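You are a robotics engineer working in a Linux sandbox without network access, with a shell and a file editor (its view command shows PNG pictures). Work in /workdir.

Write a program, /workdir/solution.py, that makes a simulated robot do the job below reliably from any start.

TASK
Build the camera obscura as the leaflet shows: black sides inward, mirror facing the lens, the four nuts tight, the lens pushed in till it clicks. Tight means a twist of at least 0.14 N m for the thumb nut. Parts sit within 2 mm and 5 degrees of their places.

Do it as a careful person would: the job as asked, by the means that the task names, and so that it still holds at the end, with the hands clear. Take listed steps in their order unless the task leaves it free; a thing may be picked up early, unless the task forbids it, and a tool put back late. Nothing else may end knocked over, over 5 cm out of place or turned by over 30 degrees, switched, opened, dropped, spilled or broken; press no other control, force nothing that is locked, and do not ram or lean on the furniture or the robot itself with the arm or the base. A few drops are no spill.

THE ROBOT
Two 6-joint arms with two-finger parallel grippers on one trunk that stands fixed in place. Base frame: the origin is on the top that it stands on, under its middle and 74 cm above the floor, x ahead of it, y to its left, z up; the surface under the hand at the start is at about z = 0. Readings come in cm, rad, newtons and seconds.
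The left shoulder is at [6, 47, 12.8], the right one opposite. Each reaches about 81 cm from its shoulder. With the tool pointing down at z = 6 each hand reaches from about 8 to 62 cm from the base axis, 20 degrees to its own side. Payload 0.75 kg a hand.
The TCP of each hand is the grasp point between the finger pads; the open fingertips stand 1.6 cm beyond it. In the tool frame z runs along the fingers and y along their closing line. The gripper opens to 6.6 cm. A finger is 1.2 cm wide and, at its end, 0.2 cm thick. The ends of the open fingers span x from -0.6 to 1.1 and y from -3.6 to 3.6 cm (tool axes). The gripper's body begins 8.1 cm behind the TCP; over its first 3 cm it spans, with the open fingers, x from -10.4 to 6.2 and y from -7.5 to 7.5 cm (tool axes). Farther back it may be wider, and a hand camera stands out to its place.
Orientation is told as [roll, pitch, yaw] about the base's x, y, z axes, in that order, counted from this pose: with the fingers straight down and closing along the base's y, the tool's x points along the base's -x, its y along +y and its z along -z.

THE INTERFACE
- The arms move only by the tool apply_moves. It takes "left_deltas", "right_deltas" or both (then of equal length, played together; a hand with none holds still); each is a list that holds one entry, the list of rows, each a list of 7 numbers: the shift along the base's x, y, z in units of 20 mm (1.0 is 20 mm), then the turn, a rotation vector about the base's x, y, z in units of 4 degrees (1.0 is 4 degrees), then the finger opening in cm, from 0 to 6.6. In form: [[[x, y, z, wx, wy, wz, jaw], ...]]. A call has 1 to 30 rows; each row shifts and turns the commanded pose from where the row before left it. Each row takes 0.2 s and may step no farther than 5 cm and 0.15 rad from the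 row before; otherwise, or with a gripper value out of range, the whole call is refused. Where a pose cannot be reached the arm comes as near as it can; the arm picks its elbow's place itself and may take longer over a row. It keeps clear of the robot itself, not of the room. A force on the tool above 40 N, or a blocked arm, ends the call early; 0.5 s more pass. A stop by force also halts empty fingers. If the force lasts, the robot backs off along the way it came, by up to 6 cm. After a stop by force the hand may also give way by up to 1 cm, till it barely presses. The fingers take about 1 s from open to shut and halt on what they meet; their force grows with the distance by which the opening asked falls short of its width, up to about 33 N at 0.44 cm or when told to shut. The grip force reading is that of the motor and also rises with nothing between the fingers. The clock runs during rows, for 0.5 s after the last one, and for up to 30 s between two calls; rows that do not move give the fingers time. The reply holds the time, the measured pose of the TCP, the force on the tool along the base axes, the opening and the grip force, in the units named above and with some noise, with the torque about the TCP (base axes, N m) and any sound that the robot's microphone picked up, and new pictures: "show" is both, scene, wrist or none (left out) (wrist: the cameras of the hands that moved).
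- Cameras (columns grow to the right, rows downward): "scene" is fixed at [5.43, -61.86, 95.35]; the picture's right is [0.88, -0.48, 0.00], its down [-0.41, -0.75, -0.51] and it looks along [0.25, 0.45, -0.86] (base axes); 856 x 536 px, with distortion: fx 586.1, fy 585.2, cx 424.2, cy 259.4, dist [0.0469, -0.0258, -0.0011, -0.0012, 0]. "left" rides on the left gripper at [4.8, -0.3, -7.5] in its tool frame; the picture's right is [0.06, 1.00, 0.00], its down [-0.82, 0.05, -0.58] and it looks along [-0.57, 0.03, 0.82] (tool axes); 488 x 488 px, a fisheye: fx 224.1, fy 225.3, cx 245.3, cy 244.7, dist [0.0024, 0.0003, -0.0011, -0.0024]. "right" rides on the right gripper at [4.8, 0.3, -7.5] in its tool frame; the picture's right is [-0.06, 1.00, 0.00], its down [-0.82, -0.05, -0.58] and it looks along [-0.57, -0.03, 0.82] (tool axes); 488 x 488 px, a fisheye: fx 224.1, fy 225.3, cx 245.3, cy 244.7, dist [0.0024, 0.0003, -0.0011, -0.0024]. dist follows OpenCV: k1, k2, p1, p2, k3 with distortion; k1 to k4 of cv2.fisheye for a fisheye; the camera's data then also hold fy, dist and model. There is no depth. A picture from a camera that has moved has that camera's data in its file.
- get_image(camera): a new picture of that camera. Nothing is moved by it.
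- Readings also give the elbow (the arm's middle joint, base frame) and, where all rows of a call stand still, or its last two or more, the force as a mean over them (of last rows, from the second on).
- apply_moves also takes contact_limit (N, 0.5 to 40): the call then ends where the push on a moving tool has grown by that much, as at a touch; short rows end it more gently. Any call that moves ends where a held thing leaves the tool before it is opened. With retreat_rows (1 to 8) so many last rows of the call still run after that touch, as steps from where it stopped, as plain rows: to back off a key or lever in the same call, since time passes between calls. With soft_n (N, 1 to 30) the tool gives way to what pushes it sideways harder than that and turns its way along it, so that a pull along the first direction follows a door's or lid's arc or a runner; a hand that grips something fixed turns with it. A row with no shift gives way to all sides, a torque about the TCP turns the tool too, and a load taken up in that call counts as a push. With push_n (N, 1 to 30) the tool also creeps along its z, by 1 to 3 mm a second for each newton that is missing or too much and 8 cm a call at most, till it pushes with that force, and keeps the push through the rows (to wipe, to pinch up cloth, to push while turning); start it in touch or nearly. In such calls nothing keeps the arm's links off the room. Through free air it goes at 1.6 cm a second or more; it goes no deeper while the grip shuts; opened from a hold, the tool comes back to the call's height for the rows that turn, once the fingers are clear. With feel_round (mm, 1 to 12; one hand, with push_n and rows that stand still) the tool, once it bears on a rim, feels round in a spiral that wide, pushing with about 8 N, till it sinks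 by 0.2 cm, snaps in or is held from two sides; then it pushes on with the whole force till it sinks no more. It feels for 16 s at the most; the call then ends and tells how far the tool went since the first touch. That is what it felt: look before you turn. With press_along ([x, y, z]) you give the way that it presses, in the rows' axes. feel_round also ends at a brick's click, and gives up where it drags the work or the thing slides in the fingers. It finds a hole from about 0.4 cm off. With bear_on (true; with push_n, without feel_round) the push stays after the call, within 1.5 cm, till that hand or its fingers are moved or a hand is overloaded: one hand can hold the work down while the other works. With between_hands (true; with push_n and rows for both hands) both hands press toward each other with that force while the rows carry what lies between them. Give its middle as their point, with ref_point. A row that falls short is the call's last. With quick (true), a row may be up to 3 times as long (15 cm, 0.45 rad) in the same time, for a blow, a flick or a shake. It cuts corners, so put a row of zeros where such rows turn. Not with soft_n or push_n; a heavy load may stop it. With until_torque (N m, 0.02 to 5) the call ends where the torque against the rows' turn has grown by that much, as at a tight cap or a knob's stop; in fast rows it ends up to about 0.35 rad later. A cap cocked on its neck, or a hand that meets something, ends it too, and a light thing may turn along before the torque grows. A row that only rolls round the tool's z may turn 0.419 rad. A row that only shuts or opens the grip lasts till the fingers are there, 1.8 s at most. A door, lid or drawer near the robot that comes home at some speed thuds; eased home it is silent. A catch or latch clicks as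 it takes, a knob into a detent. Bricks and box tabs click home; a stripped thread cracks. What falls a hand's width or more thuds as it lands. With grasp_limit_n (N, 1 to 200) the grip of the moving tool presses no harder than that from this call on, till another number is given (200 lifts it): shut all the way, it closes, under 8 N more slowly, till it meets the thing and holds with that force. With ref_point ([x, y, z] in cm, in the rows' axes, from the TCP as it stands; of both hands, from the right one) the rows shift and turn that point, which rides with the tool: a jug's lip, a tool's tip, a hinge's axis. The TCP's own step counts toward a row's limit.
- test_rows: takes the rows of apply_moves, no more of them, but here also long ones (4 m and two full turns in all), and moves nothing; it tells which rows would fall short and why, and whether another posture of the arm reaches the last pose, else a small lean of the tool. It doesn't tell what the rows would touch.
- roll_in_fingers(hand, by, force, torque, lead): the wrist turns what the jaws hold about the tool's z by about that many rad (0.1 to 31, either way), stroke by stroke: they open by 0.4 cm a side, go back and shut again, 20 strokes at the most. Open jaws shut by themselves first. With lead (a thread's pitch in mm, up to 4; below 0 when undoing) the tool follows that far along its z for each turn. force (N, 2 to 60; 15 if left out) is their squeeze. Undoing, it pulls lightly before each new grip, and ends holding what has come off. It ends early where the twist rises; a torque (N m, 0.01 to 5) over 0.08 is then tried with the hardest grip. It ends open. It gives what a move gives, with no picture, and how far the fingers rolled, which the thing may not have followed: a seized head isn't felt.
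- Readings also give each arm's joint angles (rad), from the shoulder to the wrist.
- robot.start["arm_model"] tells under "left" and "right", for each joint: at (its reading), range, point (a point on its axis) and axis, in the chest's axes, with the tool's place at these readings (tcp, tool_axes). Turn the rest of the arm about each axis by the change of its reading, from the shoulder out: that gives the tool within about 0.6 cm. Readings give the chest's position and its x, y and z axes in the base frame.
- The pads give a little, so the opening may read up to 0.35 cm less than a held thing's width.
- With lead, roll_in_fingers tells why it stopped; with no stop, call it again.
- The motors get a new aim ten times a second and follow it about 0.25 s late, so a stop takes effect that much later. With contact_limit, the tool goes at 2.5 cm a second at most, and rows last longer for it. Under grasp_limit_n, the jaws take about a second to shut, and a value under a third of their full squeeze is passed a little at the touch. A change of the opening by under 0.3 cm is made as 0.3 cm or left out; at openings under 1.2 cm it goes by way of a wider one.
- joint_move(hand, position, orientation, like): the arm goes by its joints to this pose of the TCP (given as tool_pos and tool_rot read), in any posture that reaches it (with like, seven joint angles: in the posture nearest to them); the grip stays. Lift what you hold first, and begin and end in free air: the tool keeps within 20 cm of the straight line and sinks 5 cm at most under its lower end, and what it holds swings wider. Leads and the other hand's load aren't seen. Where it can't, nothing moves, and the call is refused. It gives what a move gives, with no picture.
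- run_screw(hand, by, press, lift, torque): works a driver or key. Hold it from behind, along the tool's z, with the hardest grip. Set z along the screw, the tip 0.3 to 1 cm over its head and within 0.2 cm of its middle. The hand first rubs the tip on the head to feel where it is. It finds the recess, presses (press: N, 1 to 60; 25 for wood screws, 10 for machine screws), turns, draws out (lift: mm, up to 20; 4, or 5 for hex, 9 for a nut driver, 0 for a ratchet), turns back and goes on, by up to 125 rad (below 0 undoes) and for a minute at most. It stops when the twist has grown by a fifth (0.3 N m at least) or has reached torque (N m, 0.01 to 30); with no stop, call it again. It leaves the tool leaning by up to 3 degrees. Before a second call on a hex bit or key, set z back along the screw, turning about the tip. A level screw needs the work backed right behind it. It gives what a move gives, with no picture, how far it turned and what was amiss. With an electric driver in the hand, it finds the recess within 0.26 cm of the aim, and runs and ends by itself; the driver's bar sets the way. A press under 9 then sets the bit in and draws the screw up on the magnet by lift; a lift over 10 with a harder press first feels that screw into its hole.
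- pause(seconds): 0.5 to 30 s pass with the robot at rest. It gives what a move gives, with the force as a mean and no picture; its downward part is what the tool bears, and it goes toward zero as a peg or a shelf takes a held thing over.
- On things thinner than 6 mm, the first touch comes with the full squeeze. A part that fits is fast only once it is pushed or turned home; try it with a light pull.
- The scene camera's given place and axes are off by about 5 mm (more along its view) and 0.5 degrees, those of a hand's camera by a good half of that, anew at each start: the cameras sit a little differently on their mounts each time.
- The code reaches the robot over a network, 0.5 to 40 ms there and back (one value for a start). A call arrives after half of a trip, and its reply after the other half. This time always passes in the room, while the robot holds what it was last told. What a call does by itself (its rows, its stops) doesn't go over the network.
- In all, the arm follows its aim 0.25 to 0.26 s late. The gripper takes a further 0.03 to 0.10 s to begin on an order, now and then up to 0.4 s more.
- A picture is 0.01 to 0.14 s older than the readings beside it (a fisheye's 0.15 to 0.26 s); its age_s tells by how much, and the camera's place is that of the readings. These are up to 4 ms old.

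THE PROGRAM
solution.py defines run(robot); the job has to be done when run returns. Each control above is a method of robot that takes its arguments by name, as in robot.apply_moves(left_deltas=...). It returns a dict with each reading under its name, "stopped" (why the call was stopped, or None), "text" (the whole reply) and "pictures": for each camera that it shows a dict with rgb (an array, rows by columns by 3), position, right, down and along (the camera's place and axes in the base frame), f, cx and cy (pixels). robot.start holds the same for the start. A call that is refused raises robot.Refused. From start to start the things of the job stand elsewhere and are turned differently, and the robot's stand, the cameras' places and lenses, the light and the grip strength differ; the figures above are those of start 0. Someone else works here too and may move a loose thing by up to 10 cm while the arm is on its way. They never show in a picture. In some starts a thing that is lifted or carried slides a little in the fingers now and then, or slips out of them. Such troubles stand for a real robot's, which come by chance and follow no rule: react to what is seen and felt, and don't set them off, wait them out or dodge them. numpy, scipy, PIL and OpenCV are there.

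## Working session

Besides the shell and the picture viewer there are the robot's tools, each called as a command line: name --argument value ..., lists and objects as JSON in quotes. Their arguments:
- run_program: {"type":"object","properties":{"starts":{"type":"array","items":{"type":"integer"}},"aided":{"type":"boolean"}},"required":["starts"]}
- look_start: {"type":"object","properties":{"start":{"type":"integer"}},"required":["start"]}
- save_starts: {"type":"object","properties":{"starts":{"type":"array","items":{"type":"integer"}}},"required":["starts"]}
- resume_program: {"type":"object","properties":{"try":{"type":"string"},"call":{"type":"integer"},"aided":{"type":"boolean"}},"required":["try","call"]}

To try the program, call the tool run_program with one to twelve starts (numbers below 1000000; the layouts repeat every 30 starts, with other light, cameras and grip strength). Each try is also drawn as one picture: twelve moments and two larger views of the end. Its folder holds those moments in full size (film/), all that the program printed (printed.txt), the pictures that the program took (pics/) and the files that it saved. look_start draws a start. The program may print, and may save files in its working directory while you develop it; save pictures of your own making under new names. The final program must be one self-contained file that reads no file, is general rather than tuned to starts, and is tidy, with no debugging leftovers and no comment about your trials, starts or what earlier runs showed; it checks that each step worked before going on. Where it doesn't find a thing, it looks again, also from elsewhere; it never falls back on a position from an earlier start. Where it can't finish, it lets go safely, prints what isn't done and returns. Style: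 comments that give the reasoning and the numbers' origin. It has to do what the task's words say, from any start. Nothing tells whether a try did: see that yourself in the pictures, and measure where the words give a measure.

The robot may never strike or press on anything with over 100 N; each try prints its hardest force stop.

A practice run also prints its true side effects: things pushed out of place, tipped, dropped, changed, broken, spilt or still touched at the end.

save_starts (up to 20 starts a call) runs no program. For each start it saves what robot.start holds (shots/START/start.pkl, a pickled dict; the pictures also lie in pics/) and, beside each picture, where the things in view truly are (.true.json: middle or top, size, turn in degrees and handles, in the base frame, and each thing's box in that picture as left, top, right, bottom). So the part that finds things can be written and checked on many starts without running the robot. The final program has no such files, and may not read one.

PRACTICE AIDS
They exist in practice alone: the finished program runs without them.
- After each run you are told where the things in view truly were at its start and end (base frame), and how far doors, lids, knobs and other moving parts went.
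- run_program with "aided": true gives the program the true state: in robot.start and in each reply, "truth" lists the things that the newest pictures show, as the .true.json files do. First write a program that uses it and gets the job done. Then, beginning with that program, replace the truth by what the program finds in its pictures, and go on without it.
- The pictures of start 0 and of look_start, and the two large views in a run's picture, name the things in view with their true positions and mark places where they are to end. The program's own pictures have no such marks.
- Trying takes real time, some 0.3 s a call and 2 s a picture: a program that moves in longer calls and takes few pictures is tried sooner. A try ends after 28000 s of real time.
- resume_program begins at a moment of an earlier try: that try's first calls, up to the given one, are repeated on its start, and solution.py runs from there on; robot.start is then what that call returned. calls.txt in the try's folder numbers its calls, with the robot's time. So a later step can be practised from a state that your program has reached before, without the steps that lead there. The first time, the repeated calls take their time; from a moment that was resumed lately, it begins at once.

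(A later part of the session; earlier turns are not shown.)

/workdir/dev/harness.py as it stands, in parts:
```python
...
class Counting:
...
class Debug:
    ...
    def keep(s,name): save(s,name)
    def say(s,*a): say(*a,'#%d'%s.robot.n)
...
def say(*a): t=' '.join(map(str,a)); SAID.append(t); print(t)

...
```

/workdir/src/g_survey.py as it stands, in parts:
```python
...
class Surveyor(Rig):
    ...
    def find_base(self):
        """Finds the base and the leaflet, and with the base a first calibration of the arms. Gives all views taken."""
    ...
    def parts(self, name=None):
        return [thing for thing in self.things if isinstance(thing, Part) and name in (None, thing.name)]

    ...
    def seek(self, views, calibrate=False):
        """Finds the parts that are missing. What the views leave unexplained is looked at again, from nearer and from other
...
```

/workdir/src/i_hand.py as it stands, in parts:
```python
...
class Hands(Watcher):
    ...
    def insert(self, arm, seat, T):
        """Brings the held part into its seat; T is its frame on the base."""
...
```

```bash
cd /workdir; cat dev/stub_survey.py; cat dev/ed.py; sed -n 1,267p src/e_find.py
```

```text
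import os; os.environ['OPENBLAS_NUM_THREADS']='1'
import sys; sys.path.insert(0,'/workdir/dev')
from harness import *
from j_job import *
class J(Job,Debug): pass
@quiet
def run(robot):
    j=J(Counting(robot)); j.seek(j.find_base(),calibrate=True); j.built=[j.base]; j.keep('survey')
    J.PULL=(-.1,.5,1.2)[start_no()%3]; say('pull',J.PULL)
    j.slide_base()
"""safe replace: from ed import rep; rep('src/x.py', old, new)"""
def rep(path, old, new, count=1):
    path=path if path.startswith('/') else '/workdir/'+path
    s=open(path).read()
    assert old and s.count(old)==count, (s.count(old), old[:80])
    open(path,'w').write(s.replace(old,new))
def between(path, first, last, new):
    """replaces from the (unique) text first up to, not including, the next text last"""
    path=path if path.startswith('/') else '/workdir/'+path
    s=open(path).read()
    assert first and s.count(first)==1, (s.count(first), first)
    a=s.index(first); b=s.index(last,a+1) if last else len(s)
    open(path,'w').write(s[:a]+new+s[b:])
from d_vision import *

# ---------------------------------------------------------------- finding things

CELL = .5  # the search grid, cm
COARSE = np.stack(np.meshgrid(*[np.arange(1., 488, 3)] * 2), -1).reshape(-1, 2)  # every third pixel
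EDGE = ANY + 1
# How well what is seen (columns: table, wood, brass, black, pale, an edge) suits what is expected (rows).
SUITS = np.array([[1, 0, 0, 0, .6, 0], [0, 1, .5, .5, 0, 0], [0, .4, 1, .2, 0, 0], [0, .3, .1, 1, 0, 0], [.4, 0, 0, 0, 1, 0],
                  [0, 1, .5, 1, 0, 0], [.7, .6, .8, .7, .8, 0], [0, 0, 0, 0, 0, 1]], np.float32)
ON_TABLE = np.array([3, 3, .03, .002, .002, .5])  # how far a thing on the table may shift and turn in a fit
IN_STAND = np.array([3, 3, .05, .03, .004, .5])  # a panel can lean in its slot


def ramp(value, low, high):
    return np.clip((value - low) / (high - low), 0, 1)


def stuff_seen(view):
    """For each pixel, how much it looks like table, wood, brass, black, pale glass and an edge."""
    def hues(colour):
        return np.log(colour[..., 0] / colour[..., 1]), np.log(colour[..., 1] / colour[..., 2]), colour[..., 1]

    colour = (cv2.GaussianBlur(view.rgb.astype(np.float32), (0, 0), .6) + 4) / (view.white + 4)
    # The lamps differ in colour, so the table's own tint is followed across the picture.
    red, yellow, light = hues(colour[::8, ::8])
    plain = ((np.abs(red) < .1) & (np.abs(yellow) < .2) & (light > .6)).astype(np.float32)
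    tint = (cv2.GaussianBlur(colour[::8, ::8] * plain[..., None], (0, 0), 6) + .01) / (cv2.GaussianBlur(plain, (0, 0), 6) + .01)[..., None]
    red, yellow, light = hues(colour / cv2.resize(tint, colour.shape[:2]))
    brass = ramp(yellow - red, .08, .25) * ramp(yellow, .15, .3)
    wood = ramp(red, .08, .18) * (1 - brass)
    black = ramp(light, .48, .33) * (1 - brass - wood)
    pale = ramp(yellow, -.04, -.1) * ramp(light, .7, .85) * (1 - brass - wood)
    edge = ramp(cv2.morphologyEx(np.log(light), cv2.MORPH_GRADIENT, np.ones((5, 5))), .12, .4)
    return np.stack([1 - wood - brass - black - pale, wood, brass, black, pale, edge], -1)


def apart(a, b):
    return norm(a.middle - b.middle) > (5 if a.name == b.name == "stand" else 1.5) and clearance([a], [b], 0) > -.3


class Search:
    """Finds things in a few views. What is found, or known beforehand, is left out of later searches."""

    def __init__(self, views, known):
        self.views, self.known, self.doubts = views, [], []
        self.stuff = {view: (stuff_seen(view) * 255).astype(np.uint8) for view in views}
        self.rays = {view: view.rays(COARSE).astype(np.float32) for view in views}
        self.unexplained = {view: view.shows(COARSE) for view in views}
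        for view in views:
            self.hide(view, [view.hand, *view.robot])
        self.add(*known)

    def hide(self, view, things):
        covered = (cast(things, view.eye, self.rays[view])[3] >= 0).reshape(163, 163).astype(np.uint8)
        self.unexplained[view] &= cv2.dilate(covered, np.ones((3, 3))).ravel() == 0

    def add(self, *things):
        self.known += things
        for view in self.views:
            self.hide(view, things)

    def layer(self, xs, ys, z):
        """For each stuff, how well the points at this height suit it, over all views that see them."""
        points = np.stack(np.broadcast_arrays(xs[None], ys[:, None], z), -1).astype(np.float32)
        total = np.tile(np.float32([.12, .03, .03, .03, .03, .03]), (*points.shape[:2], 1))
        for view in self.views:
            near = (30 / norm(points - view.eye)) ** 2
            some = near > .25
            pixels = np.clip(view.project(points[some]) + .5, 0, 487).astype(int)
            weight = near[some] * self.unexplained[view][pixels[:, 1] // 3 * 163 + pixels[:, 0] // 3] / 255
            total[some] += self.stuff[view][pixels[:, 1], pixels[:, 0]] * weight[:, None]
        return (total / total[..., :5].sum(2, keepdims=True)) @ SUITS.T

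    def table(self):
        """The middle and the half sizes of the table, whose two ends lie otherwise from start to start."""
        ys = np.arange(50., 80)
        ends = [side * ys[np.argmax(np.r_[np.median(self.layer(np.arange(15., 50), side * ys, 0)[..., TABLE], 1)[:-1] < .5, True])] for side in (1, -1)]
        return (TABLE_MIDDLE, np.mean(ends)), (TABLE_HALF, np.ptp(ends) / 2 - 2)

    def guesses(self, kind, middle, half, count):
        """The likeliest places and turns for a thing of this kind in that rectangle, from slices through its shape."""
        pad = kind.pad
        xs, ys = [np.arange(-int(h / CELL) - pad, int(h / CELL) + pad + 1) * CELL + m for m, h in zip(middle, half)]
        score = np.zeros((len(kind.yaws), len(ys), len(xs)), np.float32)
        for z, stencils in kind.stencils.items():
            suits = cv2.split(self.layer(xs, ys, z))
            for number, stuff, stencil in stencils:
                score[number] += cv2.filter2D(suits[stuff], -1, stencil)
        score, found = score[:, pad:-pad, pad:-pad], []
        for _ in range(count):
            k, j, i = np.unravel_index(score.argmax(), score.shape)
            found.append((score[k, j, i], flat(xs[pad + i], ys[pad + j], kind.yaws[k])))
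            score[np.abs(wrap(kind.yaws - kind.yaws[k])) < .4, max(j - 4, 0):j + 5, max(i - 4, 0):i + 5] = 0
        return found

    def cover(self, thing, view):
        """Over the unexplained pixels that the thing would cover: their number, how they suit it, and how the table."""
        _, _, stuff, which = cast([thing], view.eye, self.rays[view])
        some = (which == 0) & self.unexplained[view]
        x, y = COARSE[some].astype(int).T
        seen = self.stuff[view][y, x] / 255
        return np.array([some.sum(), (seen * SUITS[stuff[some]]).sum(), seen[:, TABLE].sum()])

    def judge(self, part):
        """Fits a guess to the edges in its best views. Gives how well it then suits them (0 to 1), and how much it explains."""
        covers = {view: self.cover(part, view)[0] for view in self.views if norm(part.middle - view.eye) < 55}
        views = [view for view in sorted(covers, key=covers.get)[-6:] if covers[view] > 8]
        edges = adjust(views, {part: part.kind.play}, self.known + part.support(), (6, 4, 2.5, 1.5))
        count, suited, bare = sum([self.cover(part, view) for view in views], np.array([1, 0, 0]))
        part.marks = agreement(edges), suited / count  # dev
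        return (2 * agreement(edges) + suited / count) / 3, suited - bare

    def find(self, kinds, tipped, least):
        """One part for each entry of kinds, as far as they earn at least that mark. Kinds that look alike compete for what is seen."""
        judged, found, wanted = [], [], [kind.name for kind in kinds]
        poses = [pose for kind in dict.fromkeys(kinds) for pose in [kind] + TIPPED[kind.name] * tipped]
        for kind in poses:
            for score, T in self.guesses(kind, *self.table, kind.tries * wanted.count(kind.name) + 2):
                parts = [Part(kind, T @ about(2, turned) @ kind.rest) for turned in kind.turns if score > .45]
                judged += [(*self.judge(part), part) for part in parts]
                for part in parts: part.score = score  # dev
        for mark, _, part in sorted(judged, key=lambda entry: -entry[0] * (entry[1] if len(poses) > 1 else 1)):
            whole = [part, *part.support()]
            if part.name in wanted and all(apart(thing, other) for thing in whole for other in self.known):
                if mark > least:
                    found.append(part)
                    wanted.remove(part.name)
                    self.add(*whole)
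                else:
                    self.doubts.append((mark, part))
        self.judged = judged  # dev
        return found

    def riddles(self, kinds, fixed, visited):
        """Places that are worth a closer look: the best doubtful guesses for these kinds, and those that look least like bare table."""
        xs, ys = [np.arange(m - h + 2, m + h - 2, CELL) for m, h in zip(*self.table)]
        points = np.stack(np.broadcast_arrays(xs[None], ys[:, None], .7), -1)
        odd = self.layer(xs, ys, .7) @ (np.eye(EDGE + 1)[EDGE] - np.eye(EDGE + 1)[TABLE]) + 1
        for thing in self.known + fixed:
            odd[thing.shape.distance(at(inv(thing.T), points.reshape(-1, 3))).reshape(odd.shape) < 1.5] = 0
        names = {kind.name for kind in kinds}
        odd, found = cv2.GaussianBlur(odd, (0, 0), 1.5), []
        for mark, part in self.doubts:
            odd += mark * (part.name in names) * (norm(points[..., :2] - part.middle[:2]) < .5)
        for _ in range(min(len(kinds), 3) + 1):
            for point in visited + found:
                odd[norm(points[..., :2] - point[:2]) < 7] = 0
            found.append(points[np.unravel_index(odd.argmax(), odd.shape)] + [0, 0, 2])
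        return found


class Part(Thing):
    def __init__(self, kind, T):
        super().__init__(kind.shape, T, kind.name)
        self.become(kind, T)

    def become(self, kind, T):
        """It now lies at T, in the pose of that kind."""
        self.kind, self.T, self.pivot = kind, T, frame(axes=kind.rest[:3, :3].T)

    def support(self):
        """The stand or cradle that it comes in."""
        return [Thing(self.kind.stand, flat(*self.T[:2, 3], yaw_of(self.T)), "stand")] if self.kind.stand else []


class Kind:
    """A kind of part in one pose: its shape, the heights at which slices tell it best, and the turn after which these look the same.

    turns are those that only its edges or faces tell apart; height is where it rests in its stand.
    """

    def __init__(self, name, shape, slices, period=360, turns=(0,), count=1, stand=None, height=0, play=ON_TABLE, tries=4,
                 edges=False, tipped=None):
        self.name, self.shape, self.slices, self.turns, self.count = name, shape, slices, np.multiply(turns, DEG), count
        self.stand, self.rest, self.play, self.tries, self.edges = stand, shift(z=height), play, tries, edges
        if tipped is not None:
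            self.rest = shift(*-at(tipped, shape.middle)[:2], -lowest(Thing(shape, tipped))) @ tipped
        self.yaws = np.arange(0, period, min(30, 5 * max(1, round(12 / shape.radius)))) * DEG
        self.pad = int((norm(at(self.rest, shape.skin)[:, :2]).max() + 2.2) / CELL)

    def stencils(self):
        """For each slice, turn and stuff: where that stuff belongs. The part, its upper edges and the table round it count alike."""
        grid = np.stack(np.meshgrid(*[np.arange(-self.pad, self.pad + 1) * CELL] * 2), -1).reshape(-1, 2)
        wires = self.shape.skin[self.shape.distance(self.shape.skin + .1 * self.rest[2, :3]) > .03]
        stencils = {z: [] for z in self.slices}
        for number, yaw in enumerate(self.yaws):
            masks = []
            for z in self.slices:
                points = at(inv(about(2, yaw) @ self.rest), np.c_[grid, np.full(len(grid), z)])
                distance, stuff = np.full(len(grid), np.inf), np.full(len(grid), -1)
                for solid in self.shape.solids:
                    gap = solid.distance(points)
                    distance, stuff = np.minimum(distance, gap), np.where(gap < .1, np.ravel(solid.stuff)[0], stuff)
                stuff[(distance > .6) & (distance < 1.7)] = TABLE
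                if self.edges:
                    stuff[norm(points[:, None] - wires).min(1) < .36] = EDGE
                masks += [(z, one, stuff == one) for one in np.unique(stuff[stuff >= 0])]
            groups = [one if one in (TABLE, EDGE) else WOOD for _, one, _ in masks]
            for (z, one, mask), group in zip(masks, groups):
                total = len(set(groups)) * sum(other.sum() for (_, _, other), its in zip(masks, groups) if its == group)
                stencils[z].append((number, one, (mask / total).reshape(2 * self.pad + 1, -1).astype(np.float32)))
        return stencils


PANELS = dict(period=180, turns=(0, 180), stand=STAND, height=.8, play=IN_STAND, tries=3, edges=True)
KINDS = {kind.name: kind for kind in (
    Kind("base", BASE, (FLOOR,)),
    Kind("top plate", PLATE, (.75,), period=180, turns=(0, 180), tries=2),
    Kind("side panel", SIDE, (7.3, 8.35), count=2, **PANELS),
    Kind("lens board", BOARD, (7.3, 8.35), **PANELS),
    Kind("end panel", END, (7.3, 8.35), **PANELS),
    Kind("hood", HOOD, (1.8, 4.8)),
    Kind("mirror block", MIRROR, (.85, 2.6, 4.4, 6.1), tries=6, edges=True),
    Kind("lens", LENS, (2.55, 3.55), stand=CRADLE, height=2.55, play=np.array([3, 3, .05, .001, .005, .5]), tries=8),
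    Kind("screen", SCREEN, (.75, 1.35), period=90, edges=True),
    Kind("post", POST, (2, 7.5), period=90, count=4),
    Kind("nut", NUT, (.8,), period=1, count=4, tries=2))}
QUARTER = np.pi / 2
# The other poses in which a part can lie on the table, once it has fallen or been put down.
TIPPED = {name: [] for name in KINDS} | {
    "post": [Kind("post", POST, (2.1,), 180, (0, 180), tipped=about(1, QUARTER) @ about(2, roll)) for roll in (0, 2 * QUARTER)],
    "mirror block": [Kind("mirror block", MIRROR, slices, edges=True, tipped=tipped) for slices, tipped in (
        ((2.7, 5.3), about(0, QUARTER)), ((2.7, 5.3), about(0, -QUARTER)), ((.85, 2.6, 4.4), about(1, QUARTER)),
        ((.85, 2.2, 3.6), about(1, -135.5 * DEG)))],
    "nut": [Kind("nut", NUT, (1, 1.6), 180, tipped=about(0, QUARTER))],
    "lens": [Kind("lens", LENS, (1.9, 2.9), tries=8, tipped=about(1, 1.5 * DEG)),
             Kind("lens", LENS, (2, 4.6), 1, tipped=about(1, -QUARTER)), Kind("lens", LENS, (2, 3.4), 1, tipped=about(1, QUARTER))]}
PRINT = Kind("leaflet", DRAWINGS, DRAWN_AT)
PRINT.yaws = np.arange(-20, 21, 2) * DEG  # it faces the robot
# Large, clear things are sought first; each line's kinds are sought together.
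FAMILIES = [["base"], ["top plate"], ["hood"], ["lens"], ["post"], ["side panel", "lens board", "end panel"], ["screen"], ["mirror block"], ["nut"]]
TABLE_MIDDLE, TABLE_HALF = 32, 39.5  # along x, from its near edge to the wall


def sight_base(view):
    """The base as this one picture shows it, in the camera's own axes, however wrongly that is placed; or None."""
    kind = KINDS["base"]
    # Within about 40 degrees of straight down, the camera's unknown tilt hardly changes how the base looks.
    score, T = Search([view], []).guesses(kind, view.eye[:2], (26, 26), 1)[0]
    fits = []
    for half_turn in (EYE, about(2, np.pi)) if score > .66 else ():
        base = Part(kind, T @ half_turn)
        edges = adjust([view], {base: np.array([2, 2, 2, .08, .08, .1])}, [], (12, 9, 6, 4, 2.5, 1.5))
        if edges and edges[0].strong.sum() > 200 and agreement(edges) > .55:
            fits.append((agreement(edges), inv(view.T) @ base.T))
    return max(fits, key=lambda fit: fit[0], default=(0, None))[1]


def calibrate(views, sightings):
    """Finds the arms' errors that make all sightings of the base agree, and gives the base."""
    def alike(A, B):
        return norm(offset(A, B)[:3]) < 7 and norm(offset(A, B)[3:]) < 15 * DEG

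    frames = [view.T @ T for view, T in sightings.items()]
    usual = max(frames, key=lambda A: sum(alike(A, B) for B in frames))
    base = Part(KINDS["base"], flat(*usual[:2, 3], yaw_of(usual)))
    good = [view for view, T in zip(sightings, frames) if alike(T, usual)]
    for view in good:  # each camera starts where it sees the base rightly; the fit shares that out among the joints
        view.slack = untwist(twist(view.slack) @ inv(view.T) @ base.T @ inv(sightings[view]))
        view.place()
    adjust(good, {base: ON_TABLE}, [], (6, 4, 3, 2, 1.5), calibrate=True)
    for view in views:
        view.place()
    return base
```

```bash
cd /workdir; cat > dev/stub_survey.py <<'EOF'
import os; os.environ['OPENBLAS_NUM_THREADS']='1'
import sys; sys.path.insert(0,'/workdir/dev')
from harness import *
from j_job import *
class J(Job,Debug): pass
@quiet
def run(robot):
    j=J(Counting(robot)); j.seek(j.find_base(),calibrate=True); j.built=[j.base]; j.keep('survey')
    say('ok',len(j.parts()),j.reply['clock'])
EOF
cp dev/stub_survey.py solution.py
```

```text
(no output)
```

run_program --starts '[16,17,19,20,23,25,26,27,28,29]' --aided true

```text
start 16: the program ran to its end; ended at 102 s after 23 calls; force stops 0; side effects: none; picture: runs/060_start16/film.png
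truly, at the start (base frame, cm): camera base middle [34.1, -2.7, 5.5], turned -88.0 degrees; mirror block middle [20.1, -38.7, 3.1], turned -83.0 degrees; grooved post middle [22.7, 18.6, 4.0], turned -136.0 degrees; grooved post middle [41.0, 18.6, 4.0], turned -9.0 degrees; grooved post middle [48.3, 44.0, 4.0], turned -122.0 degrees; grooved post middle [38.0, 23.7, 4.0], turned 132.0 degrees; side panel middle [11.6, 18.6, 4.6], turned -78.0 degrees; side panel middle [30.7, 20.4, 4.6], turned -73.0 degrees; end panel middle [38.8, 35.0, 4.6], turned -65.0 degrees; lens board middle [26.1, 40.1, 4.6], turned -69.0 degrees; top plate middle [35.5, -23.5, 1.4], turned -96.0 degrees; frosted screen middle [36.7, -50.6, 0.7], turned -93.0 degrees; viewing hood middle [60.5, -36.2, 2.8], turned -56.0 degrees; thumb nut middle [24.6, 12.8, 0.6], turned 117.0 degrees; thumb nut middle [15.7, 0.1, 0.6], turned -120.0 degrees; thumb nut middle [44.7, -10.1, 0.6], turned -137.0 degrees
truly, at the end (base frame, cm): camera base middle [34.1, -2.7, 5.5], turned -88.0 degrees; mirror block middle [20.1, -38.7, 3.1], turned -83.0 degrees; grooved post middle [22.7, 18.6, 4.0], turned -136.0 degrees; grooved post middle [41.0, 18.6, 4.0], turned -9.0 degrees; grooved post middle [48.3, 44.0, 4.0], turned -122.0 degrees; grooved post middle [38.0, 23.7, 4.0], turned 132.0 degrees; side panel middle [11.6, 18.6, 4.6], turned -78.0 degrees; side panel middle [30.7, 20.4, 4.6], turned -73.0 degrees; end panel middle [38.8, 35.0, 4.6], turned -65.0 degrees; lens board middle [26.1, 40.1, 4.6], turned -69.0 degrees; top plate middle [35.5, -23.5, 1.4], turned -96.0 degrees; frosted screen middle [36.7, -50.6, 0.7], turned -93.0 degrees; viewing hood middle [60.5, -36.2, 2.8],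 turned -56.0 degrees; thumb nut middle [24.6, 12.8, 0.6], turned 117.0 degrees; thumb nut middle [15.7, 0.1, 0.6], turned -120.0 degrees; thumb nut middle [44.7, -10.1, 0.6], turned -137.0 degrees
ok 18 101.9

start 17: the program ran to its end; ended at 104 s after 23 calls; force stops 0; side effects: none; picture: runs/060_start17/film.png
truly, at the start (base frame, cm): camera base middle [31.7, -8.8, 5.5], turned -93.0 degrees; mirror block middle [31.4, -50.8, 3.1], turned -111.0 degrees; grooved post middle [56.9, 26.4, 4.0], turned 114.0 degrees; grooved post middle [46.2, -7.0, 4.0], turned 127.0 degrees; grooved post middle [32.0, 24.2, 4.0], turned 22.0 degrees; grooved post middle [25.8, 31.1, 4.0], turned 27.0 degrees; side panel middle [26.2, 17.0, 4.6], turned -74.0 degrees; side panel middle [36.6, 11.7, 4.6], turned -78.0 degrees; end panel middle [42.7, 28.5, 4.6], turned -77.0 degrees; lens board middle [11.7, 27.9, 4.6], turned -105.0 degrees; top plate middle [18.5, -30.8, 1.4], turned 61.0 degrees; frosted screen middle [38.8, -60.8, 0.7], turned -100.0 degrees; viewing hood middle [45.1, -26.5, 2.8], turned -141.0 degrees; thumb nut middle [24.5, 5.9, 0.6], turned -135.0 degrees; thumb nut middle [36.4, -28.6, 0.6], turned -47.0 degrees; thumb nut middle [17.1, -10.0, 0.6], turned 157.0 degrees
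truly, at the end (base frame, cm): camera base middle [31.7, -8.8, 5.5], turned -93.0 degrees; mirror block middle [31.4, -50.8, 3.1], turned -111.0 degrees; grooved post middle [56.9, 26.4, 4.0], turned 114.0 degrees; grooved post middle [46.2, -7.0, 4.0], turned 127.0 degrees; grooved post middle [32.0, 24.2, 4.0], turned 22.0 degrees; grooved post middle [25.8, 31.1, 4.0], turned 27.0 degrees; side panel middle [26.2, 17.0, 4.6], turned -74.0 degrees; side panel middle [36.6, 11.7, 4.6], turned -78.0 degrees; end panel middle [42.7, 28.5, 4.6], turned -77.0 degrees; lens board middle [11.7, 27.9, 4.6], turned -105.0 degrees; top plate middle [18.5, -30.8, 1.4], turned 61.0 degrees; frosted screen middle [38.8, -60.8, 0.7], turned -100.0 degrees; viewing hood middle [45.1, -26.5, 2.8], turned -141.0 degrees; thumb nut middle [24.5, 5.9, 0.6], turned -135.0 degrees; thumb nut middle [36.4, -28.6, 0.6], turned -47.0 degrees; thumb nut middle [17.1, -10.0, 0.6], turned 157.0 degrees
ok 18 104.2

start 19: the program ran to its end; ended at 98 s after 22 calls; force stops 0; side effects: none; picture: runs/060_start19/film.png
truly, at the start (base frame, cm): camera base middle [33.1, -0.9, 5.5], turned -98.0 degrees; mirror block middle [15.4, -30.1, 3.1], turned -75.0 degrees; grooved post middle [45.0, -8.4, 4.0], turned -7.0 degrees; grooved post middle [30.7, 14.0, 4.0], turned 180.0 degrees; grooved post middle [37.7, 36.9, 4.0], turned -118.0 degrees; grooved post middle [32.1, 45.2, 4.0], turned -59.0 degrees; side panel middle [26.3, 21.5, 4.6], turned -89.0 degrees; side panel middle [38.5, 18.4, 4.6], turned -105.0 degrees; end panel middle [44.9, 36.1, 4.6], turned -91.0 degrees; lens board middle [17.9, 33.5, 4.6], turned -87.0 degrees; top plate middle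 [29.6, -26.0, 1.4], turned 8.0 degrees; frosted screen middle [29.2, -41.7, 0.7], turned 65.0 degrees; viewing hood middle [47.6, -26.0, 2.8], turned 93.0 degrees; thumb nut middle [51.7, 4.7, 0.6], turned 145.0 degrees; thumb nut middle [47.3, -17.4, 0.6], turned -37.0 degrees; thumb nut middle [18.8, 0.1, 0.6], turned 95.0 degrees
truly, at the end (base frame, cm): camera base middle [33.1, -0.9, 5.5], turned -98.0 degrees; mirror block middle [15.4, -30.1, 3.1], turned -75.0 degrees; grooved post middle [45.0, -8.4, 4.0], turned -7.0 degrees; grooved post middle [30.7, 14.0, 4.0], turned 180.0 degrees; grooved post middle [37.7, 36.9, 4.0], turned -118.0 degrees; grooved post middle [32.1, 45.2, 4.0], turned -59.0 degrees; side panel middle [26.3, 21.5, 4.6], turned -89.0 degrees; side panel middle [38.5, 18.4, 4.6], turned -105.0 degrees; end panel middle [44.9, 36.1, 4.6], turned -91.0 degrees; lens board middle [17.9, 33.5, 4.6], turned -87.0 degrees; top plate middle [29.6, -26.0, 1.4], turned 8.0 degrees; frosted screen middle [29.2, -41.7, 0.7], turned 65.0 degrees; viewing hood middle [47.6, -26.0, 2.8], turned 93.0 degrees; thumb nut middle [51.7, 4.7, 0.6], turned 145.0 degrees; thumb nut middle [47.3, -17.4, 0.6], turned -37.0 degrees; thumb nut middle [18.8, 0.1, 0.6], turned 95.0 degrees
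ok 18 98.2

start 20: the program ran to its end; ended at 99 s after 22 calls; force stops 0; side effects: none; picture: runs/060_start20/film.png
truly, at the start (base frame, cm): camera base middle [34.8, -7.9, 5.5], turned -83.0 degrees; mirror block middle [31.6, -53.5, 3.1], turned -43.0 degrees; grooved post middle [49.0, -19.9, 4.0], turned 35.0 degrees; grooved post middle [41.9, 35.5, 4.0], turned -145.0 degrees; grooved post middle [33.5, 7.8, 4.0], turned 116.0 degrees; grooved post middle [14.4, 30.8, 4.0], turned 82.0 degrees; side panel middle [24.7, 14.2, 4.6], turned -84.0 degrees; side panel middle [42.1, 14.3, 4.6], turned -62.0 degrees; end panel middle [36.2, 28.2, 4.6], turned -66.0 degrees; lens board middle [25.4, 26.0, 4.6], turned -92.0 degrees; top plate middle [20.8, -31.5, 1.4], turned -108.0 degrees; frosted screen middle [53.7, -40.2, 0.7], turned -4.0 degrees; viewing hood middle [41.5, -27.8, 2.8], turned -96.0 degrees; thumb nut middle [47.1, 28.6, 0.6], turned -53.0 degrees; thumb nut middle [14.1, -13.7, 0.6], turned -105.0 degrees; thumb nut middle [21.8, 1.7, 0.6], turned 85.0 degrees
truly, at the end (base frame, cm): camera base middle [34.8, -7.9, 5.5], turned -83.0 degrees; mirror block middle [31.6, -53.5, 3.1], turned -43.0 degrees; grooved post middle [49.0, -19.9, 4.0], turned 35.0 degrees; grooved post middle [41.9, 35.5, 4.0], turned -145.0 degrees; grooved post middle [33.5, 7.8, 4.0], turned 116.0 degrees; grooved post middle [14.4, 30.8, 4.0], turned 82.0 degrees; side panel middle [24.7, 14.2, 4.6], turned -84.0 degrees; side panel middle [42.1, 14.3, 4.6], turned -62.0 degrees; end panel middle [36.2, 28.2, 4.6], turned -66.0 degrees; lens board middle [25.4, 26.0, 4.6], turned -92.0 degrees; top plate middle [20.8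, -31.5, 1.4], turned -108.0 degrees; frosted screen middle [53.7, -40.2, 0.7], turned -4.0 degrees; viewing hood middle [41.5, -27.8, 2.8], turned -96.0 degrees; thumb nut middle [47.1, 28.6, 0.6], turned -53.0 degrees; thumb nut middle [14.1, -13.7, 0.6], turned -105.0 degrees; thumb nut middle [21.8, 1.7, 0.6], turned 85.0 degrees
ok 18 99.0

start 23: the program ran to its end; ended at 105 s after 23 calls; force stops 0; side effects: none; picture: runs/060_start23/film.png
truly, at the start (base frame, cm): camera base middle [24.9, -12.8, 5.5], turned -177.0 degrees; mirror block middle [24.6, -49.6, 3.1], turned -82.0 degrees; grooved post middle [58.4, 23.5, 4.0], turned -153.0 degrees; grooved post middle [40.8, -10.9, 4.0], turned -116.0 degrees; grooved post middle [49.8, 8.8, 4.0], turned 146.0 degrees; grooved post middle [65.5, 18.9, 4.0], turned -84.0 degrees; side panel middle [25.9, 12.7, 4.6], turned -56.0 degrees; side panel middle [42.0, 10.6, 4.6], turned -69.0 degrees; end panel middle [30.1, 26.3, 4.6], turned -97.0 degrees; lens board middle [12.7, 23.0, 4.6], turned -59.0 degrees; top plate middle [35.1, -33.3, 1.4], turned 42.0 degrees; frosted screen middle [4.4, -28.8, 0.7], turned -172.0 degrees; viewing hood middle [54.3, -47.1, 2.8], turned -152.0 degrees; thumb nut middle [42.6, 25.6, 0.6], turned 131.0 degrees; thumb nut middle [39.5, -16.2, 0.6], turned 96.0 degrees; thumb nut middle [43.2, -3.0, 0.6], turned 30.0 degrees
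truly, at the end (base frame, cm): camera base middle [24.9, -12.8, 5.5], turned -177.0 degrees; mirror block middle [24.6, -49.6, 3.1], turned -82.0 degrees; grooved post middle [58.4, 23.5, 4.0], turned -153.0 degrees; grooved post middle [40.8, -10.9, 4.0], turned -116.0 degrees; grooved post middle [49.8, 8.8, 4.0], turned 146.0 degrees; grooved post middle [65.5, 18.9, 4.0], turned -84.0 degrees; side panel middle [25.9, 12.7, 4.6], turned -56.0 degrees; side panel middle [42.0, 10.6, 4.6], turned -69.0 degrees; end panel middle [30.1, 26.3, 4.6], turned -97.0 degrees; lens board middle [12.7, 23.0, 4.6], turned -59.0 degrees; top plate middle [35.1, -33.3, 1.4], turned 42.0 degrees; frosted screen middle [4.4, -28.8, 0.7], turned -172.0 degrees; viewing hood middle [54.3, -47.1, 2.8], turned -152.0 degrees; thumb nut middle [42.6, 25.6, 0.6], turned 131.0 degrees; thumb nut middle [39.5, -16.2, 0.6], turned 96.0 degrees; thumb nut middle [46.9, -8.5, 0.6], turned 163.0 degrees
ok 18 104.6

start 25: the program ran to its end; ended at 107 s after 24 calls; force stops 0; side effects: none; picture: runs/060_start25/film.png
truly, at the start (base frame, cm): camera base middle [31.2, -0.5, 5.5], turned -88.0 degrees; mirror block middle [22.3, -36.9, 3.1], turned -44.0 degrees; grooved post middle [52.9, 29.6, 4.0], turned 5.0 degrees; grooved post middle [40.9, 46.8, 4.0], turned 90.0 degrees; grooved post middle [42.1, 20.7, 4.0], turned 86.0 degrees; grooved post middle [45.3, 27.7, 4.0], turned 121.0 degrees; side panel middle [12.6, 13.2, 4.6], turned -67.0 degrees; side panel middle [23.4, 25.7, 4.6], turned -78.0 degrees; end panel middle [31.3, 35.6, 4.6], turned -62.0 degrees; lens board middle [12.4, 31.8, 4.6], turned -116.0 degrees; top plate middle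 [15.3, -22.5, 1.4], turned 4.0 degrees; frosted screen middle [44.7, -25.5, 0.7], turned 76.0 degrees; viewing hood middle [35.8, -21.9, 2.8], turned 176.0 degrees; thumb nut middle [48.5, 0.1, 0.6], turned 68.0 degrees; thumb nut middle [28.6, 16.3, 0.6], turned 28.0 degrees; thumb nut middle [13.5, 3.7, 0.6], turned 26.0 degrees
truly, at the end (base frame, cm): camera base middle [31.2, -0.5, 5.5], turned -88.0 degrees; mirror block middle [22.3, -36.9, 3.1], turned -44.0 degrees; grooved post middle [52.9, 29.6, 4.0], turned 5.0 degrees; grooved post middle [40.9, 46.8, 4.0], turned 90.0 degrees; grooved post middle [42.1, 20.7, 4.0], turned 86.0 degrees; grooved post middle [45.3, 27.7, 4.0], turned 121.0 degrees; side panel middle [12.6, 13.2, 4.6], turned -67.0 degrees; side panel middle [23.4, 25.7, 4.6], turned -78.0 degrees; end panel middle [31.3, 35.6, 4.6], turned -62.0 degrees; lens board middle [12.4, 31.8, 4.6], turned -116.0 degrees; top plate middle [15.3, -22.5, 1.4], turned 4.0 degrees; frosted screen middle [44.7, -25.5, 0.7], turned 76.0 degrees; viewing hood middle [35.8, -21.9, 2.8], turned 176.0 degrees; thumb nut middle [48.5, 0.1, 0.6], turned 68.0 degrees; thumb nut middle [28.6, 16.3, 0.6], turned 28.0 degrees; thumb nut middle [13.5, 3.7, 0.6], turned 26.0 degrees
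ok 18 106.8

start 26: the program ran to its end; ended at 99 s after 22 calls; force stops 0; side effects: none; picture: runs/060_start26/film.png
truly, at the start (base frame, cm): camera base middle [35.9, -4.3, 5.5], turned -82.0 degrees; mirror block middle [8.2, -30.2, 3.1], turned -109.0 degrees; grooved post middle [25.0, 5.6, 4.0], turned 167.0 degrees; grooved post middle [36.7, 43.4, 4.0], turned -145.0 degrees; grooved post middle [8.9, 34.0, 4.0], turned 135.0 degrees; grooved post middle [22.6, 14.3, 4.0], turned 3.0 degrees; side panel middle [12.1, 17.0, 4.6], turned -77.0 degrees; side panel middle [28.8, 16.5, 4.6], turned -87.0 degrees; end panel middle [31.8, 31.3, 4.6], turned -87.0 degrees; lens board middle [21.1, 37.3, 4.6], turned -71.0 degrees; top plate middle [22.4, -25.6, 1.4], turned -87.0 degrees; frosted screen middle [55.8, -36.3, 0.7], turned 88.0 degrees; viewing hood middle [39.3, -27.0, 2.8], turned -116.0 degrees; thumb nut middle [37.9, 14.3, 0.6], turned 40.0 degrees; thumb nut middle [6.3, -4.6, 0.6], turned 110.0 degrees; thumb nut middle [6.9, -10.2, 0.6], turned -55.0 degrees
truly, at the end (base frame, cm): camera base middle [35.9, -4.3, 5.5], turned -82.0 degrees; mirror block middle [8.2, -30.2, 3.1], turned -109.0 degrees; grooved post middle [25.0, 5.6, 4.0], turned 167.0 degrees; grooved post middle [36.7, 43.4, 4.0], turned -145.0 degrees; grooved post middle [8.9, 34.0, 4.0], turned 135.0 degrees; grooved post middle [22.6, 14.3, 4.0], turned 3.0 degrees; side panel middle [12.1, 17.0, 4.6], turned -77.0 degrees; side panel middle [28.8, 16.5, 4.6], turned -87.0 degrees; end panel middle [31.8, 31.3, 4.6], turned -87.0 degrees; lens board middle [21.1, 37.3, 4.6], turned -71.0 degrees; top plate middle [22.4,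 -25.6, 1.4], turned -87.0 degrees; frosted screen middle [55.8, -36.3, 0.7], turned 88.0 degrees; viewing hood middle [39.3, -27.0, 2.8], turned -116.0 degrees; thumb nut middle [37.9, 14.3, 0.6], turned 40.0 degrees; thumb nut middle [6.3, -4.6, 0.6], turned 110.0 degrees; thumb nut middle [6.9, -10.2, 0.6], turned -55.0 degrees
ok 18 98.6

start 27: the program ran to its end; ended at 100 s after 22 calls; force stops 0; side effects: none; picture: runs/060_start27/film.png
truly, at the start (base frame, cm): camera base middle [29.3, -7.6, 5.5], turned -108.0 degrees; mirror block middle [30.6, -49.4, 3.1], turned -62.0 degrees; grooved post middle [52.2, 8.4, 4.0], turned 154.0 degrees; grooved post middle [55.8, 14.3, 4.0], turned -74.0 degrees; grooved post middle [8.9, 18.6, 4.0], turned -176.0 degrees; grooved post middle [33.7, 7.7, 4.0], turned -176.0 degrees; side panel middle [25.0, 12.0, 4.6], turned -90.0 degrees; side panel middle [38.3, 14.5, 4.6], turned -96.0 degrees; end panel middle [46.2, 30.1, 4.6], turned -97.0 degrees; lens board middle [21.4, 25.9, 4.6], turned -71.0 degrees; top plate middle [14.2, -30.2, 1.4], turned 147.0 degrees; frosted screen middle [57.8, -49.6, 0.7], turned 83.0 degrees; viewing hood middle [37.8, -29.9, 2.8], turned -86.0 degrees; thumb nut middle [41.1, -18.1, 0.6], turned -22.0 degrees; thumb nut middle [59.7, 6.9, 0.6], turned 65.0 degrees; thumb nut middle [11.7, -0.4, 0.6], turned 81.0 degrees
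truly, at the end (base frame, cm): camera base middle [29.3, -7.6, 5.5], turned -108.0 degrees; mirror block middle [30.6, -49.4, 3.1], turned -62.0 degrees; grooved post middle [52.2, 8.4, 4.0], turned 154.0 degrees; grooved post middle [55.8, 14.3, 4.0], turned -74.0 degrees; grooved post middle [8.9, 18.6, 4.0], turned -176.0 degrees; grooved post middle [33.7, 7.7, 4.0], turned -176.0 degrees; side panel middle [25.0, 12.0, 4.6], turned -90.0 degrees; side panel middle [38.3, 14.5, 4.6], turned -96.0 degrees; end panel middle [46.2, 30.1, 4.6], turned -97.0 degrees; lens board middle [21.4, 25.9, 4.6], turned -71.0 degrees; top plate middle [14.2, -30.2, 1.4], turned 147.0 degrees; frosted screen middle [57.8, -49.6, 0.7], turned 83.0 degrees; viewing hood middle [37.8, -29.9, 2.8], turned -86.0 degrees; thumb nut middle [41.1, -18.1, 0.6], turned -22.0 degrees; thumb nut middle [59.7, 6.9, 0.6], turned 65.0 degrees; thumb nut middle [11.7, -0.4, 0.6], turned 81.0 degrees
ok 18 99.5

start 28: the program ran to its end; ended at 114 s after 25 calls; force stops 0; side effects: none; picture: runs/060_start28/film.png
truly, at the start (base frame, cm): camera base middle [42.3, 1.7, 5.5], turned 81.0 degrees; mirror block middle [20.8, -34.3, 3.1], turned -97.0 degrees; grooved post middle [22.3, 6.0, 4.0], turned -113.0 degrees; grooved post middle [37.3, 20.1, 4.0], turned 27.0 degrees; grooved post middle [62.6, 21.7, 4.0], turned 112.0 degrees; grooved post middle [50.3, 47.7, 4.0], turned 94.0 degrees; side panel middle [11.3, 15.1, 4.6], turned -74.0 degrees; side panel middle [29.1, 28.9, 4.6], turned -58.0 degrees; end panel middle [37.7, 44.6, 4.6], turned -59.0 degrees; lens board middle [15.7, 33.8, 4.6], turned -114.0 degrees; top plate middle [21.7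, -18.5, 1.4], turned -130.0 degrees; frosted screen middle [36.4, -45.0, 0.7], turned -78.0 degrees; viewing hood middle [37.8, -25.1, 2.8], turned -1.0 degrees; thumb nut middle [16.6, 5.1, 0.6], turned 11.0 degrees; thumb nut middle [43.2, 15.8, 0.6], turned -148.0 degrees; thumb nut middle [25.7, -3.8, 0.6], turned -79.0 degrees
truly, at the end (base frame, cm): camera base middle [42.3, 1.7, 5.5], turned 81.0 degrees; mirror block middle [20.8, -34.3, 3.1], turned -97.0 degrees; grooved post middle [22.3, 6.0, 4.0], turned -113.0 degrees; grooved post middle [37.3, 20.1, 4.0], turned 27.0 degrees; grooved post middle [62.6, 21.7, 4.0], turned 112.0 degrees; grooved post middle [50.3, 47.7, 4.0], turned 94.0 degrees; side panel middle [11.3, 15.1, 4.6], turned -74.0 degrees; side panel middle [29.1, 28.9, 4.6], turned -58.0 degrees; end panel middle [37.7, 44.6, 4.6], turned -59.0 degrees; lens board middle [15.7, 33.8, 4.6], turned -114.0 degrees; top plate middle [21.7, -18.5, 1.4], turned -130.0 degrees; frosted screen middle [36.4, -45.0, 0.7], turned -78.0 degrees; viewing hood middle [37.8, -25.1, 2.8], turned -1.0 degrees; thumb nut middle [16.6, 5.1, 0.6], turned 11.0 degrees; thumb nut middle [43.2, 15.8, 0.6], turned -148.0 degrees; thumb nut middle [25.7, -3.8, 0.6], turned -79.0 degrees
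ok 18 114.1

start 29: the program ran to its end; ended at 99 s after 22 calls; force stops 0; side effects: none; picture: runs/060_start29/film.png
truly, at the start (base frame, cm): camera base middle [34.3, -9.7, 5.5], turned -102.0 degrees; mirror block middle [22.9, -47.6, 3.1], turned -80.0 degrees; grooved post middle [47.5, 13.7, 4.0], turned 71.0 degrees; grooved post middle [31.9, 27.4, 4.0], turned -115.0 degrees; grooved post middle [24.8, 31.9, 4.0], turned -36.0 degrees; grooved post middle [39.6, 33.1, 4.0], turned 37.0 degrees; side panel middle [24.4, 13.0, 4.6], turned -103.0 degrees; side panel middle [40.1, 13.7, 4.6], turned -57.0 degrees; end panel middle [48.8, 28.9, 4.6], turned -93.0 degrees; lens board middle [17.4, 29.3, 4.6], turned -96.0 degrees; top plate middle [30.8, -31.3, 1.4], turned 99.0 degrees; frosted screen middle [37.5, -50.2, 0.7], turned -91.0 degrees; viewing hood middle [12.0, -9.7, 2.8], turned 168.0 degrees; thumb nut middle [51.8, -1.0, 0.6], turned 59.0 degrees; thumb nut middle [46.2, -1.2, 0.6], turned -64.0 degrees; thumb nut middle [46.9, -25.2, 0.6], turned 48.0 degrees
truly, at the end (base frame, cm): camera base middle [34.3, -9.7, 5.5], turned -102.0 degrees; mirror block middle [22.9, -47.6, 3.1], turned -80.0 degrees; grooved post middle [47.5, 13.7, 4.0], turned 71.0 degrees; grooved post middle [31.9, 27.4, 4.0], turned -115.0 degrees; grooved post middle [24.8, 31.9, 4.0], turned -36.0 degrees; grooved post middle [39.6, 33.1, 4.0], turned 37.0 degrees; side panel middle [24.4, 13.0, 4.6], turned -103.0 degrees; side panel middle [40.1, 13.7, 4.6], turned -57.0 degrees; end panel middle [48.8, 28.9, 4.6], turned -93.0 degrees; lens board middle [17.4, 29.3, 4.6], turned -96.0 degrees; top plate middle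 [30.8, -31.3, 1.4], turned 99.0 degrees; frosted screen middle [37.5, -50.2, 0.7], turned -91.0 degrees; viewing hood middle [12.0, -9.7, 2.8], turned 168.0 degrees; thumb nut middle [51.8, -1.0, 0.6], turned 59.0 degrees; thumb nut middle [46.2, -1.2, 0.6], turned -64.0 degrees; thumb nut middle [46.9, -25.2, 0.6], turned 48.0 degrees
ok 18 98.5
```

```bash
cd /workdir/dev; OPENBLAS_NUM_THREADS=1 timeout 570 python t37.py 16 17 19 20 23 25 26 27 28 29 0 12 5 11 21 14 15 22
```

```text
16 site (34 -3 -88) 50 -> (25 -1 -108) 18 far 14 (7s)
    mi:r* mi:r0/0/71 po:l0/0/71 po:l0/15/63 po:l2/30/62 po:l* po:r0/0/70 si:l0/0/54 si:l2/15/48 en:l4/30/43 le:l0/0/59 to:r0/15/57 nu:r1/0/74 nu:r1/0/76 nu:l* nu:l1/0/74 nu:l* nu:l1/0/55 sc:r1/0/59 ho:r1/15/68 LE:r* LE:l3/45/87 hold3 =18 (28s)
17 site (32 -8 -92) 58 -> (26 -5 98) 26 far 37 (4s)
    mi:r0/0/66 po:l0/0/56 po:r0/15/82 po:l1/15/63 po:l3/30/45 si:l1/15/51 si:l3/30/61 en:l0/0/54 !LENS BOARD to:r0/0/72 nu:r1/0/74 nu:l2/0/61 nu:l* nu:r1/0/88 nu:r* nu:l1/0/52 sc:r1/0/60 ho:r0/0/64 LE:r3/45/114 hold3 =19 (19s)
19 site (33 -1 -98) 20 -> (28 2 -98) 13 far 7 (6s)
    mi:r1/0/56 po:l0/0/76 po:l0/0/60 po:r0/15/78 po:l* po:r0/15/69 si:l0/0/58 si:l1/15/56 en:l4/30/44 le:l0/15/76 to:r1/30/63 nu:r1/0/66 nu:l* nu:l1/0/79 nu:l* nu:l1/0/63 nu:r* nu:r1/0/57 sc:r2/15/62 ho:r1/15/56 LE:r* LE:l3/45/105 hold3 =16 (38s)
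20 site (35 -8 -84) 76 -> (25 -7 -144) 20 far 21 (6s)
    mi:r0/0/89 po:r0/0/79 po:l0/15/64 po:r3/30/98 po:l* po:r0/15/71 si:r2/30/87 !SIDE PANEL en:l3/30/50 le:l1/30/67 to:r0/0/61 nu:l2/0/48 nu:r* nu:r1/0/95 nu:r* nu:r1/0/83 nu:r* nu:r1/0/58 sc:r1/0/78 ho:r0/0/64 LE:r* LE:l4/45/62 hold3 =19 (41s)
23 site (25 -13 -177) 23 -> (18 2 163) 10 far 21 (9s)
    mi:r0/0/58 po:r0/0/61 po:l1/15/72 po:l1/15/72 !POST si:l0/0/73 si:l1/15/58 en:l0/0/73 le:l0/15/59 to:r0/15/66 nu:l1/0/62 nu:r1/0/65 nu:l* nu:l1/0/86 nu:r10/0/27 sc:r2/15/68 ho:r0/0/57 LE:r3/60/59 hold3 =21 (19s)
25 site (31 -0 -88) 20 -> (28 3 -108) 11 far 8 (8s)
    mi:r0/0/57 po:l0/0/79 po:l0/0/59 po:l1/15/54 po:l4/30/45 si:l0/0/63 si:l0/15/57 en:l2/30/57 le:l0/15/78 to:r1/30/63 nu:l* nu:l1/0/81 nu:r* nu:r1/0/61 nu:r* nu:r1/0/64 nu:l* nu:l1/0/61 sc:r2/15/64 ho:r1/15/55 LE:r* LE:l3/45/88 hold3 =16 (46s)
26 site (37 -4 -82) 57 -> (21 -4 -172) 17 far 31 (6s)
    mi:r0/0/81 po:l0/0/55 po:l1/15/61 po:r2/0/66 po:l* po:r0/0/84 si:l0/0/53 si:r2/30/61 en:l1/15/57 le:l1/30/69 to:r0/0/62 nu:l1/0/59 nu:r1/0/88 nu:r* nu:r1/0/69 !NUT sc:r2/0/72 ho:r0/0/63 LE:r4/30/63 hold3 =16 (24s)
27 site (29 -8 -108) 31 -> (19 -7 -148) 15 far 17 (9s)
    mi:r0/0/91 po:l1/0/51 po:l3/30/46 po:r4/30/106 po:l* po:r0/0/63 si:l1/15/51 si:r3/30/56 en:l2/30/55 le:l2/15/51 to:r0/0/67 nu:r1/0/97 nu:r3/0/82 nu:l* nu:r1/0/67 nu:l* nu:l1/0/55 sc:r2/15/91 ho:r0/0/69 LE:r7/15/66 hold3 =29 (26s)
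28 site (42 1 81) 111 -> (29 13 141) 24 far 33 (5s)
    mi:r* mi:l0/0/95 po:l0/0/90 po:l0/0/59 po:l1/0/96 po:l* po:l0/15/69 si:l0/0/73 si:l1/15/94 en:l0/0/94 le:l1/15/57 to:l2/30/60 nu:l1/0/94 nu:l1/0/100 nu:r* nu:l1/0/63 nu:l* nu:l1/0/56 sc:r* sc:l2/0/85 ho:r3/45/56 LE:r4/45/52 hold3 =17 (23s)
29 site (34 -10 -102) 66 -> (30 1 -122) 19 far 17 (5s)
    mi:r1/0/58 po:l0/0/67 po:l1/15/56 po:l1/15/54 po:l* po:r1/15/62 si:l0/0/56 si:l6/15/34 en:l2/30/60 le:l0/15/68 to:r1/30/64 nu:r1/0/66 nu:r1/0/62 nu:r* nu:l1/0/70 nu:r* nu:l4/0/41 sc:r2/15/65 ho:r1/15/56 LE:r* LE:l3/45/82 hold3 =24 (20s)
0 site (25 -8 -3) 14 -> (19 -4 7) 9 far 9 (7s)
    mi:r0/0/75 po:l0/15/59 po:l1/15/65 po:r1/15/80 po:l* po:r0/0/84 si:l0/0/57 !SIDE PANEL en:l1/15/54 le:l0/15/58 to:r0/0/72 nu:r1/0/71 nu:r1/0/88 nu:r1/0/65 nu:l1/0/56 sc:r2/15/60 ho:r0/0/66 LE:r6/30/113 hold3 =15 (20s)
12 site (25 -6 -78) 40 -> (20 -3 12) 12 far 20 (6s)
    mi:r0/0/69 po:l0/0/58 po:l0/0/54 po:r1/15/90 po:l* po:r0/0/60 si:l0/0/58 !SIDE PANEL en:l1/15/56 le:l0/15/58 to:r0/0/69 nu:l1/0/61 nu:r1/0/64 nu:l1/0/58 nu:r* nu:r1/0/85 sc:r2/15/77 ho:r0/0/62 LE:r6/30/115 hold3 =13 (21s)
5 site (30 14 -87) 14 -> (27 12 -87) 14 far 4 (8s)
    mi:r* mi:l0/0/83 po:l0/0/98 po:l0/15/76 po:l1/15/64 !POST si:l0/0/84 si:l0/0/72 en:l0/0/61 le:l0/0/89 to:l1/15/86 nu:l1/0/89 nu:l1/0/101 nu:l1/0/69 nu:r* nu:l1/0/56 sc:r* sc:l2/15/63 ho:r* ho:l0/0/80 LE:r* LE:l3/45/117 hold3 =11 (19s)
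11 site (26 4 -9) 13 -> (20 3 -19) 9 far 8 (8s)
    mi:r0/0/57 po:l0/0/57 po:l0/0/84 po:l1/0/57 po:l2/30/55 si:l0/0/73 si:l0/15/61 en:l1/15/58 le:l1/0/70 to:r0/15/62 nu:r1/0/63 nu:l1/0/60 nu:r1/0/60 !NUT sc:r2/15/67 ho:r1/15/56 LE:r* LE:l5/30/119 hold3 =15 (31s)
21 site (17 3 94) 8 -> (17 3 64) 6 far 4 (8s)
    mi:r1/15/65 po:l0/0/87 po:l0/0/83 po:l1/15/58 po:l* po:l0/15/58 si:l0/0/68 si:l0/0/63 en:l0/0/86 le:l4/30/42 to:r0/0/58 nu:r1/0/66 nu:r1/0/74 nu:l2/0/91 !NUT sc:r2/15/61 ho:l0/0/68 LE:r4/45/113 hold3 =17 (23s)
14 site (33 10 -81) 23 -> (24 10 -91) 16 far 11 (5s)
    mi:r* mi:l1/15/95 po:l0/0/88 po:l0/0/98 po:l0/0/64 po:l1/0/52 si:l0/0/83 si:l0/0/73 en:l0/0/60 le:l3/30/78 to:l1/30/113 nu:l1/0/67 nu:l* nu:l1/0/101 nu:l* nu:l1/0/91 nu:l* nu:l1/0/56 !SCREEN ho:r* ho:l0/15/74 LE:r* LE:l3/45/123 hold3 =13 (35s)
15 site (38 -11 -85) 87 -> (31 -0 -5) 35 far 30 (6s)
    !MIRROR BLOCK po:l0/0/63 po:r0/15/76 po:l2/15/47 po:l* po:r1/15/55 si:l1/15/60 si:l6/30/38 en:l6/15/34 le:l0/15/63 to:r0/15/62 nu:r1/0/64 nu:r4/0/41 nu:r* nu:l1/0/66 nu:l* nu:l7/0/32 sc:r2/15/55 ho:r1/15/55 LE:r3/45/70 hold3 =35 (34s)
22 site (16 0 0) 9 -> (17 3 -10) 8 far 7 (9s)
    mi:r* mi:r0/0/65 po:l0/0/65 po:l1/15/69 po:l2/15/60 po:l2/15/52 si:l0/0/72 si:l2/15/46 en:l1/0/51 le:l0/0/57 to:r0/0/59 nu:l1/0/68 nu:l1/0/77 nu:r1/0/65 nu:l2/0/50 sc:r2/0/57 ho:r0/0/64 !LENS =15 (20s)
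```

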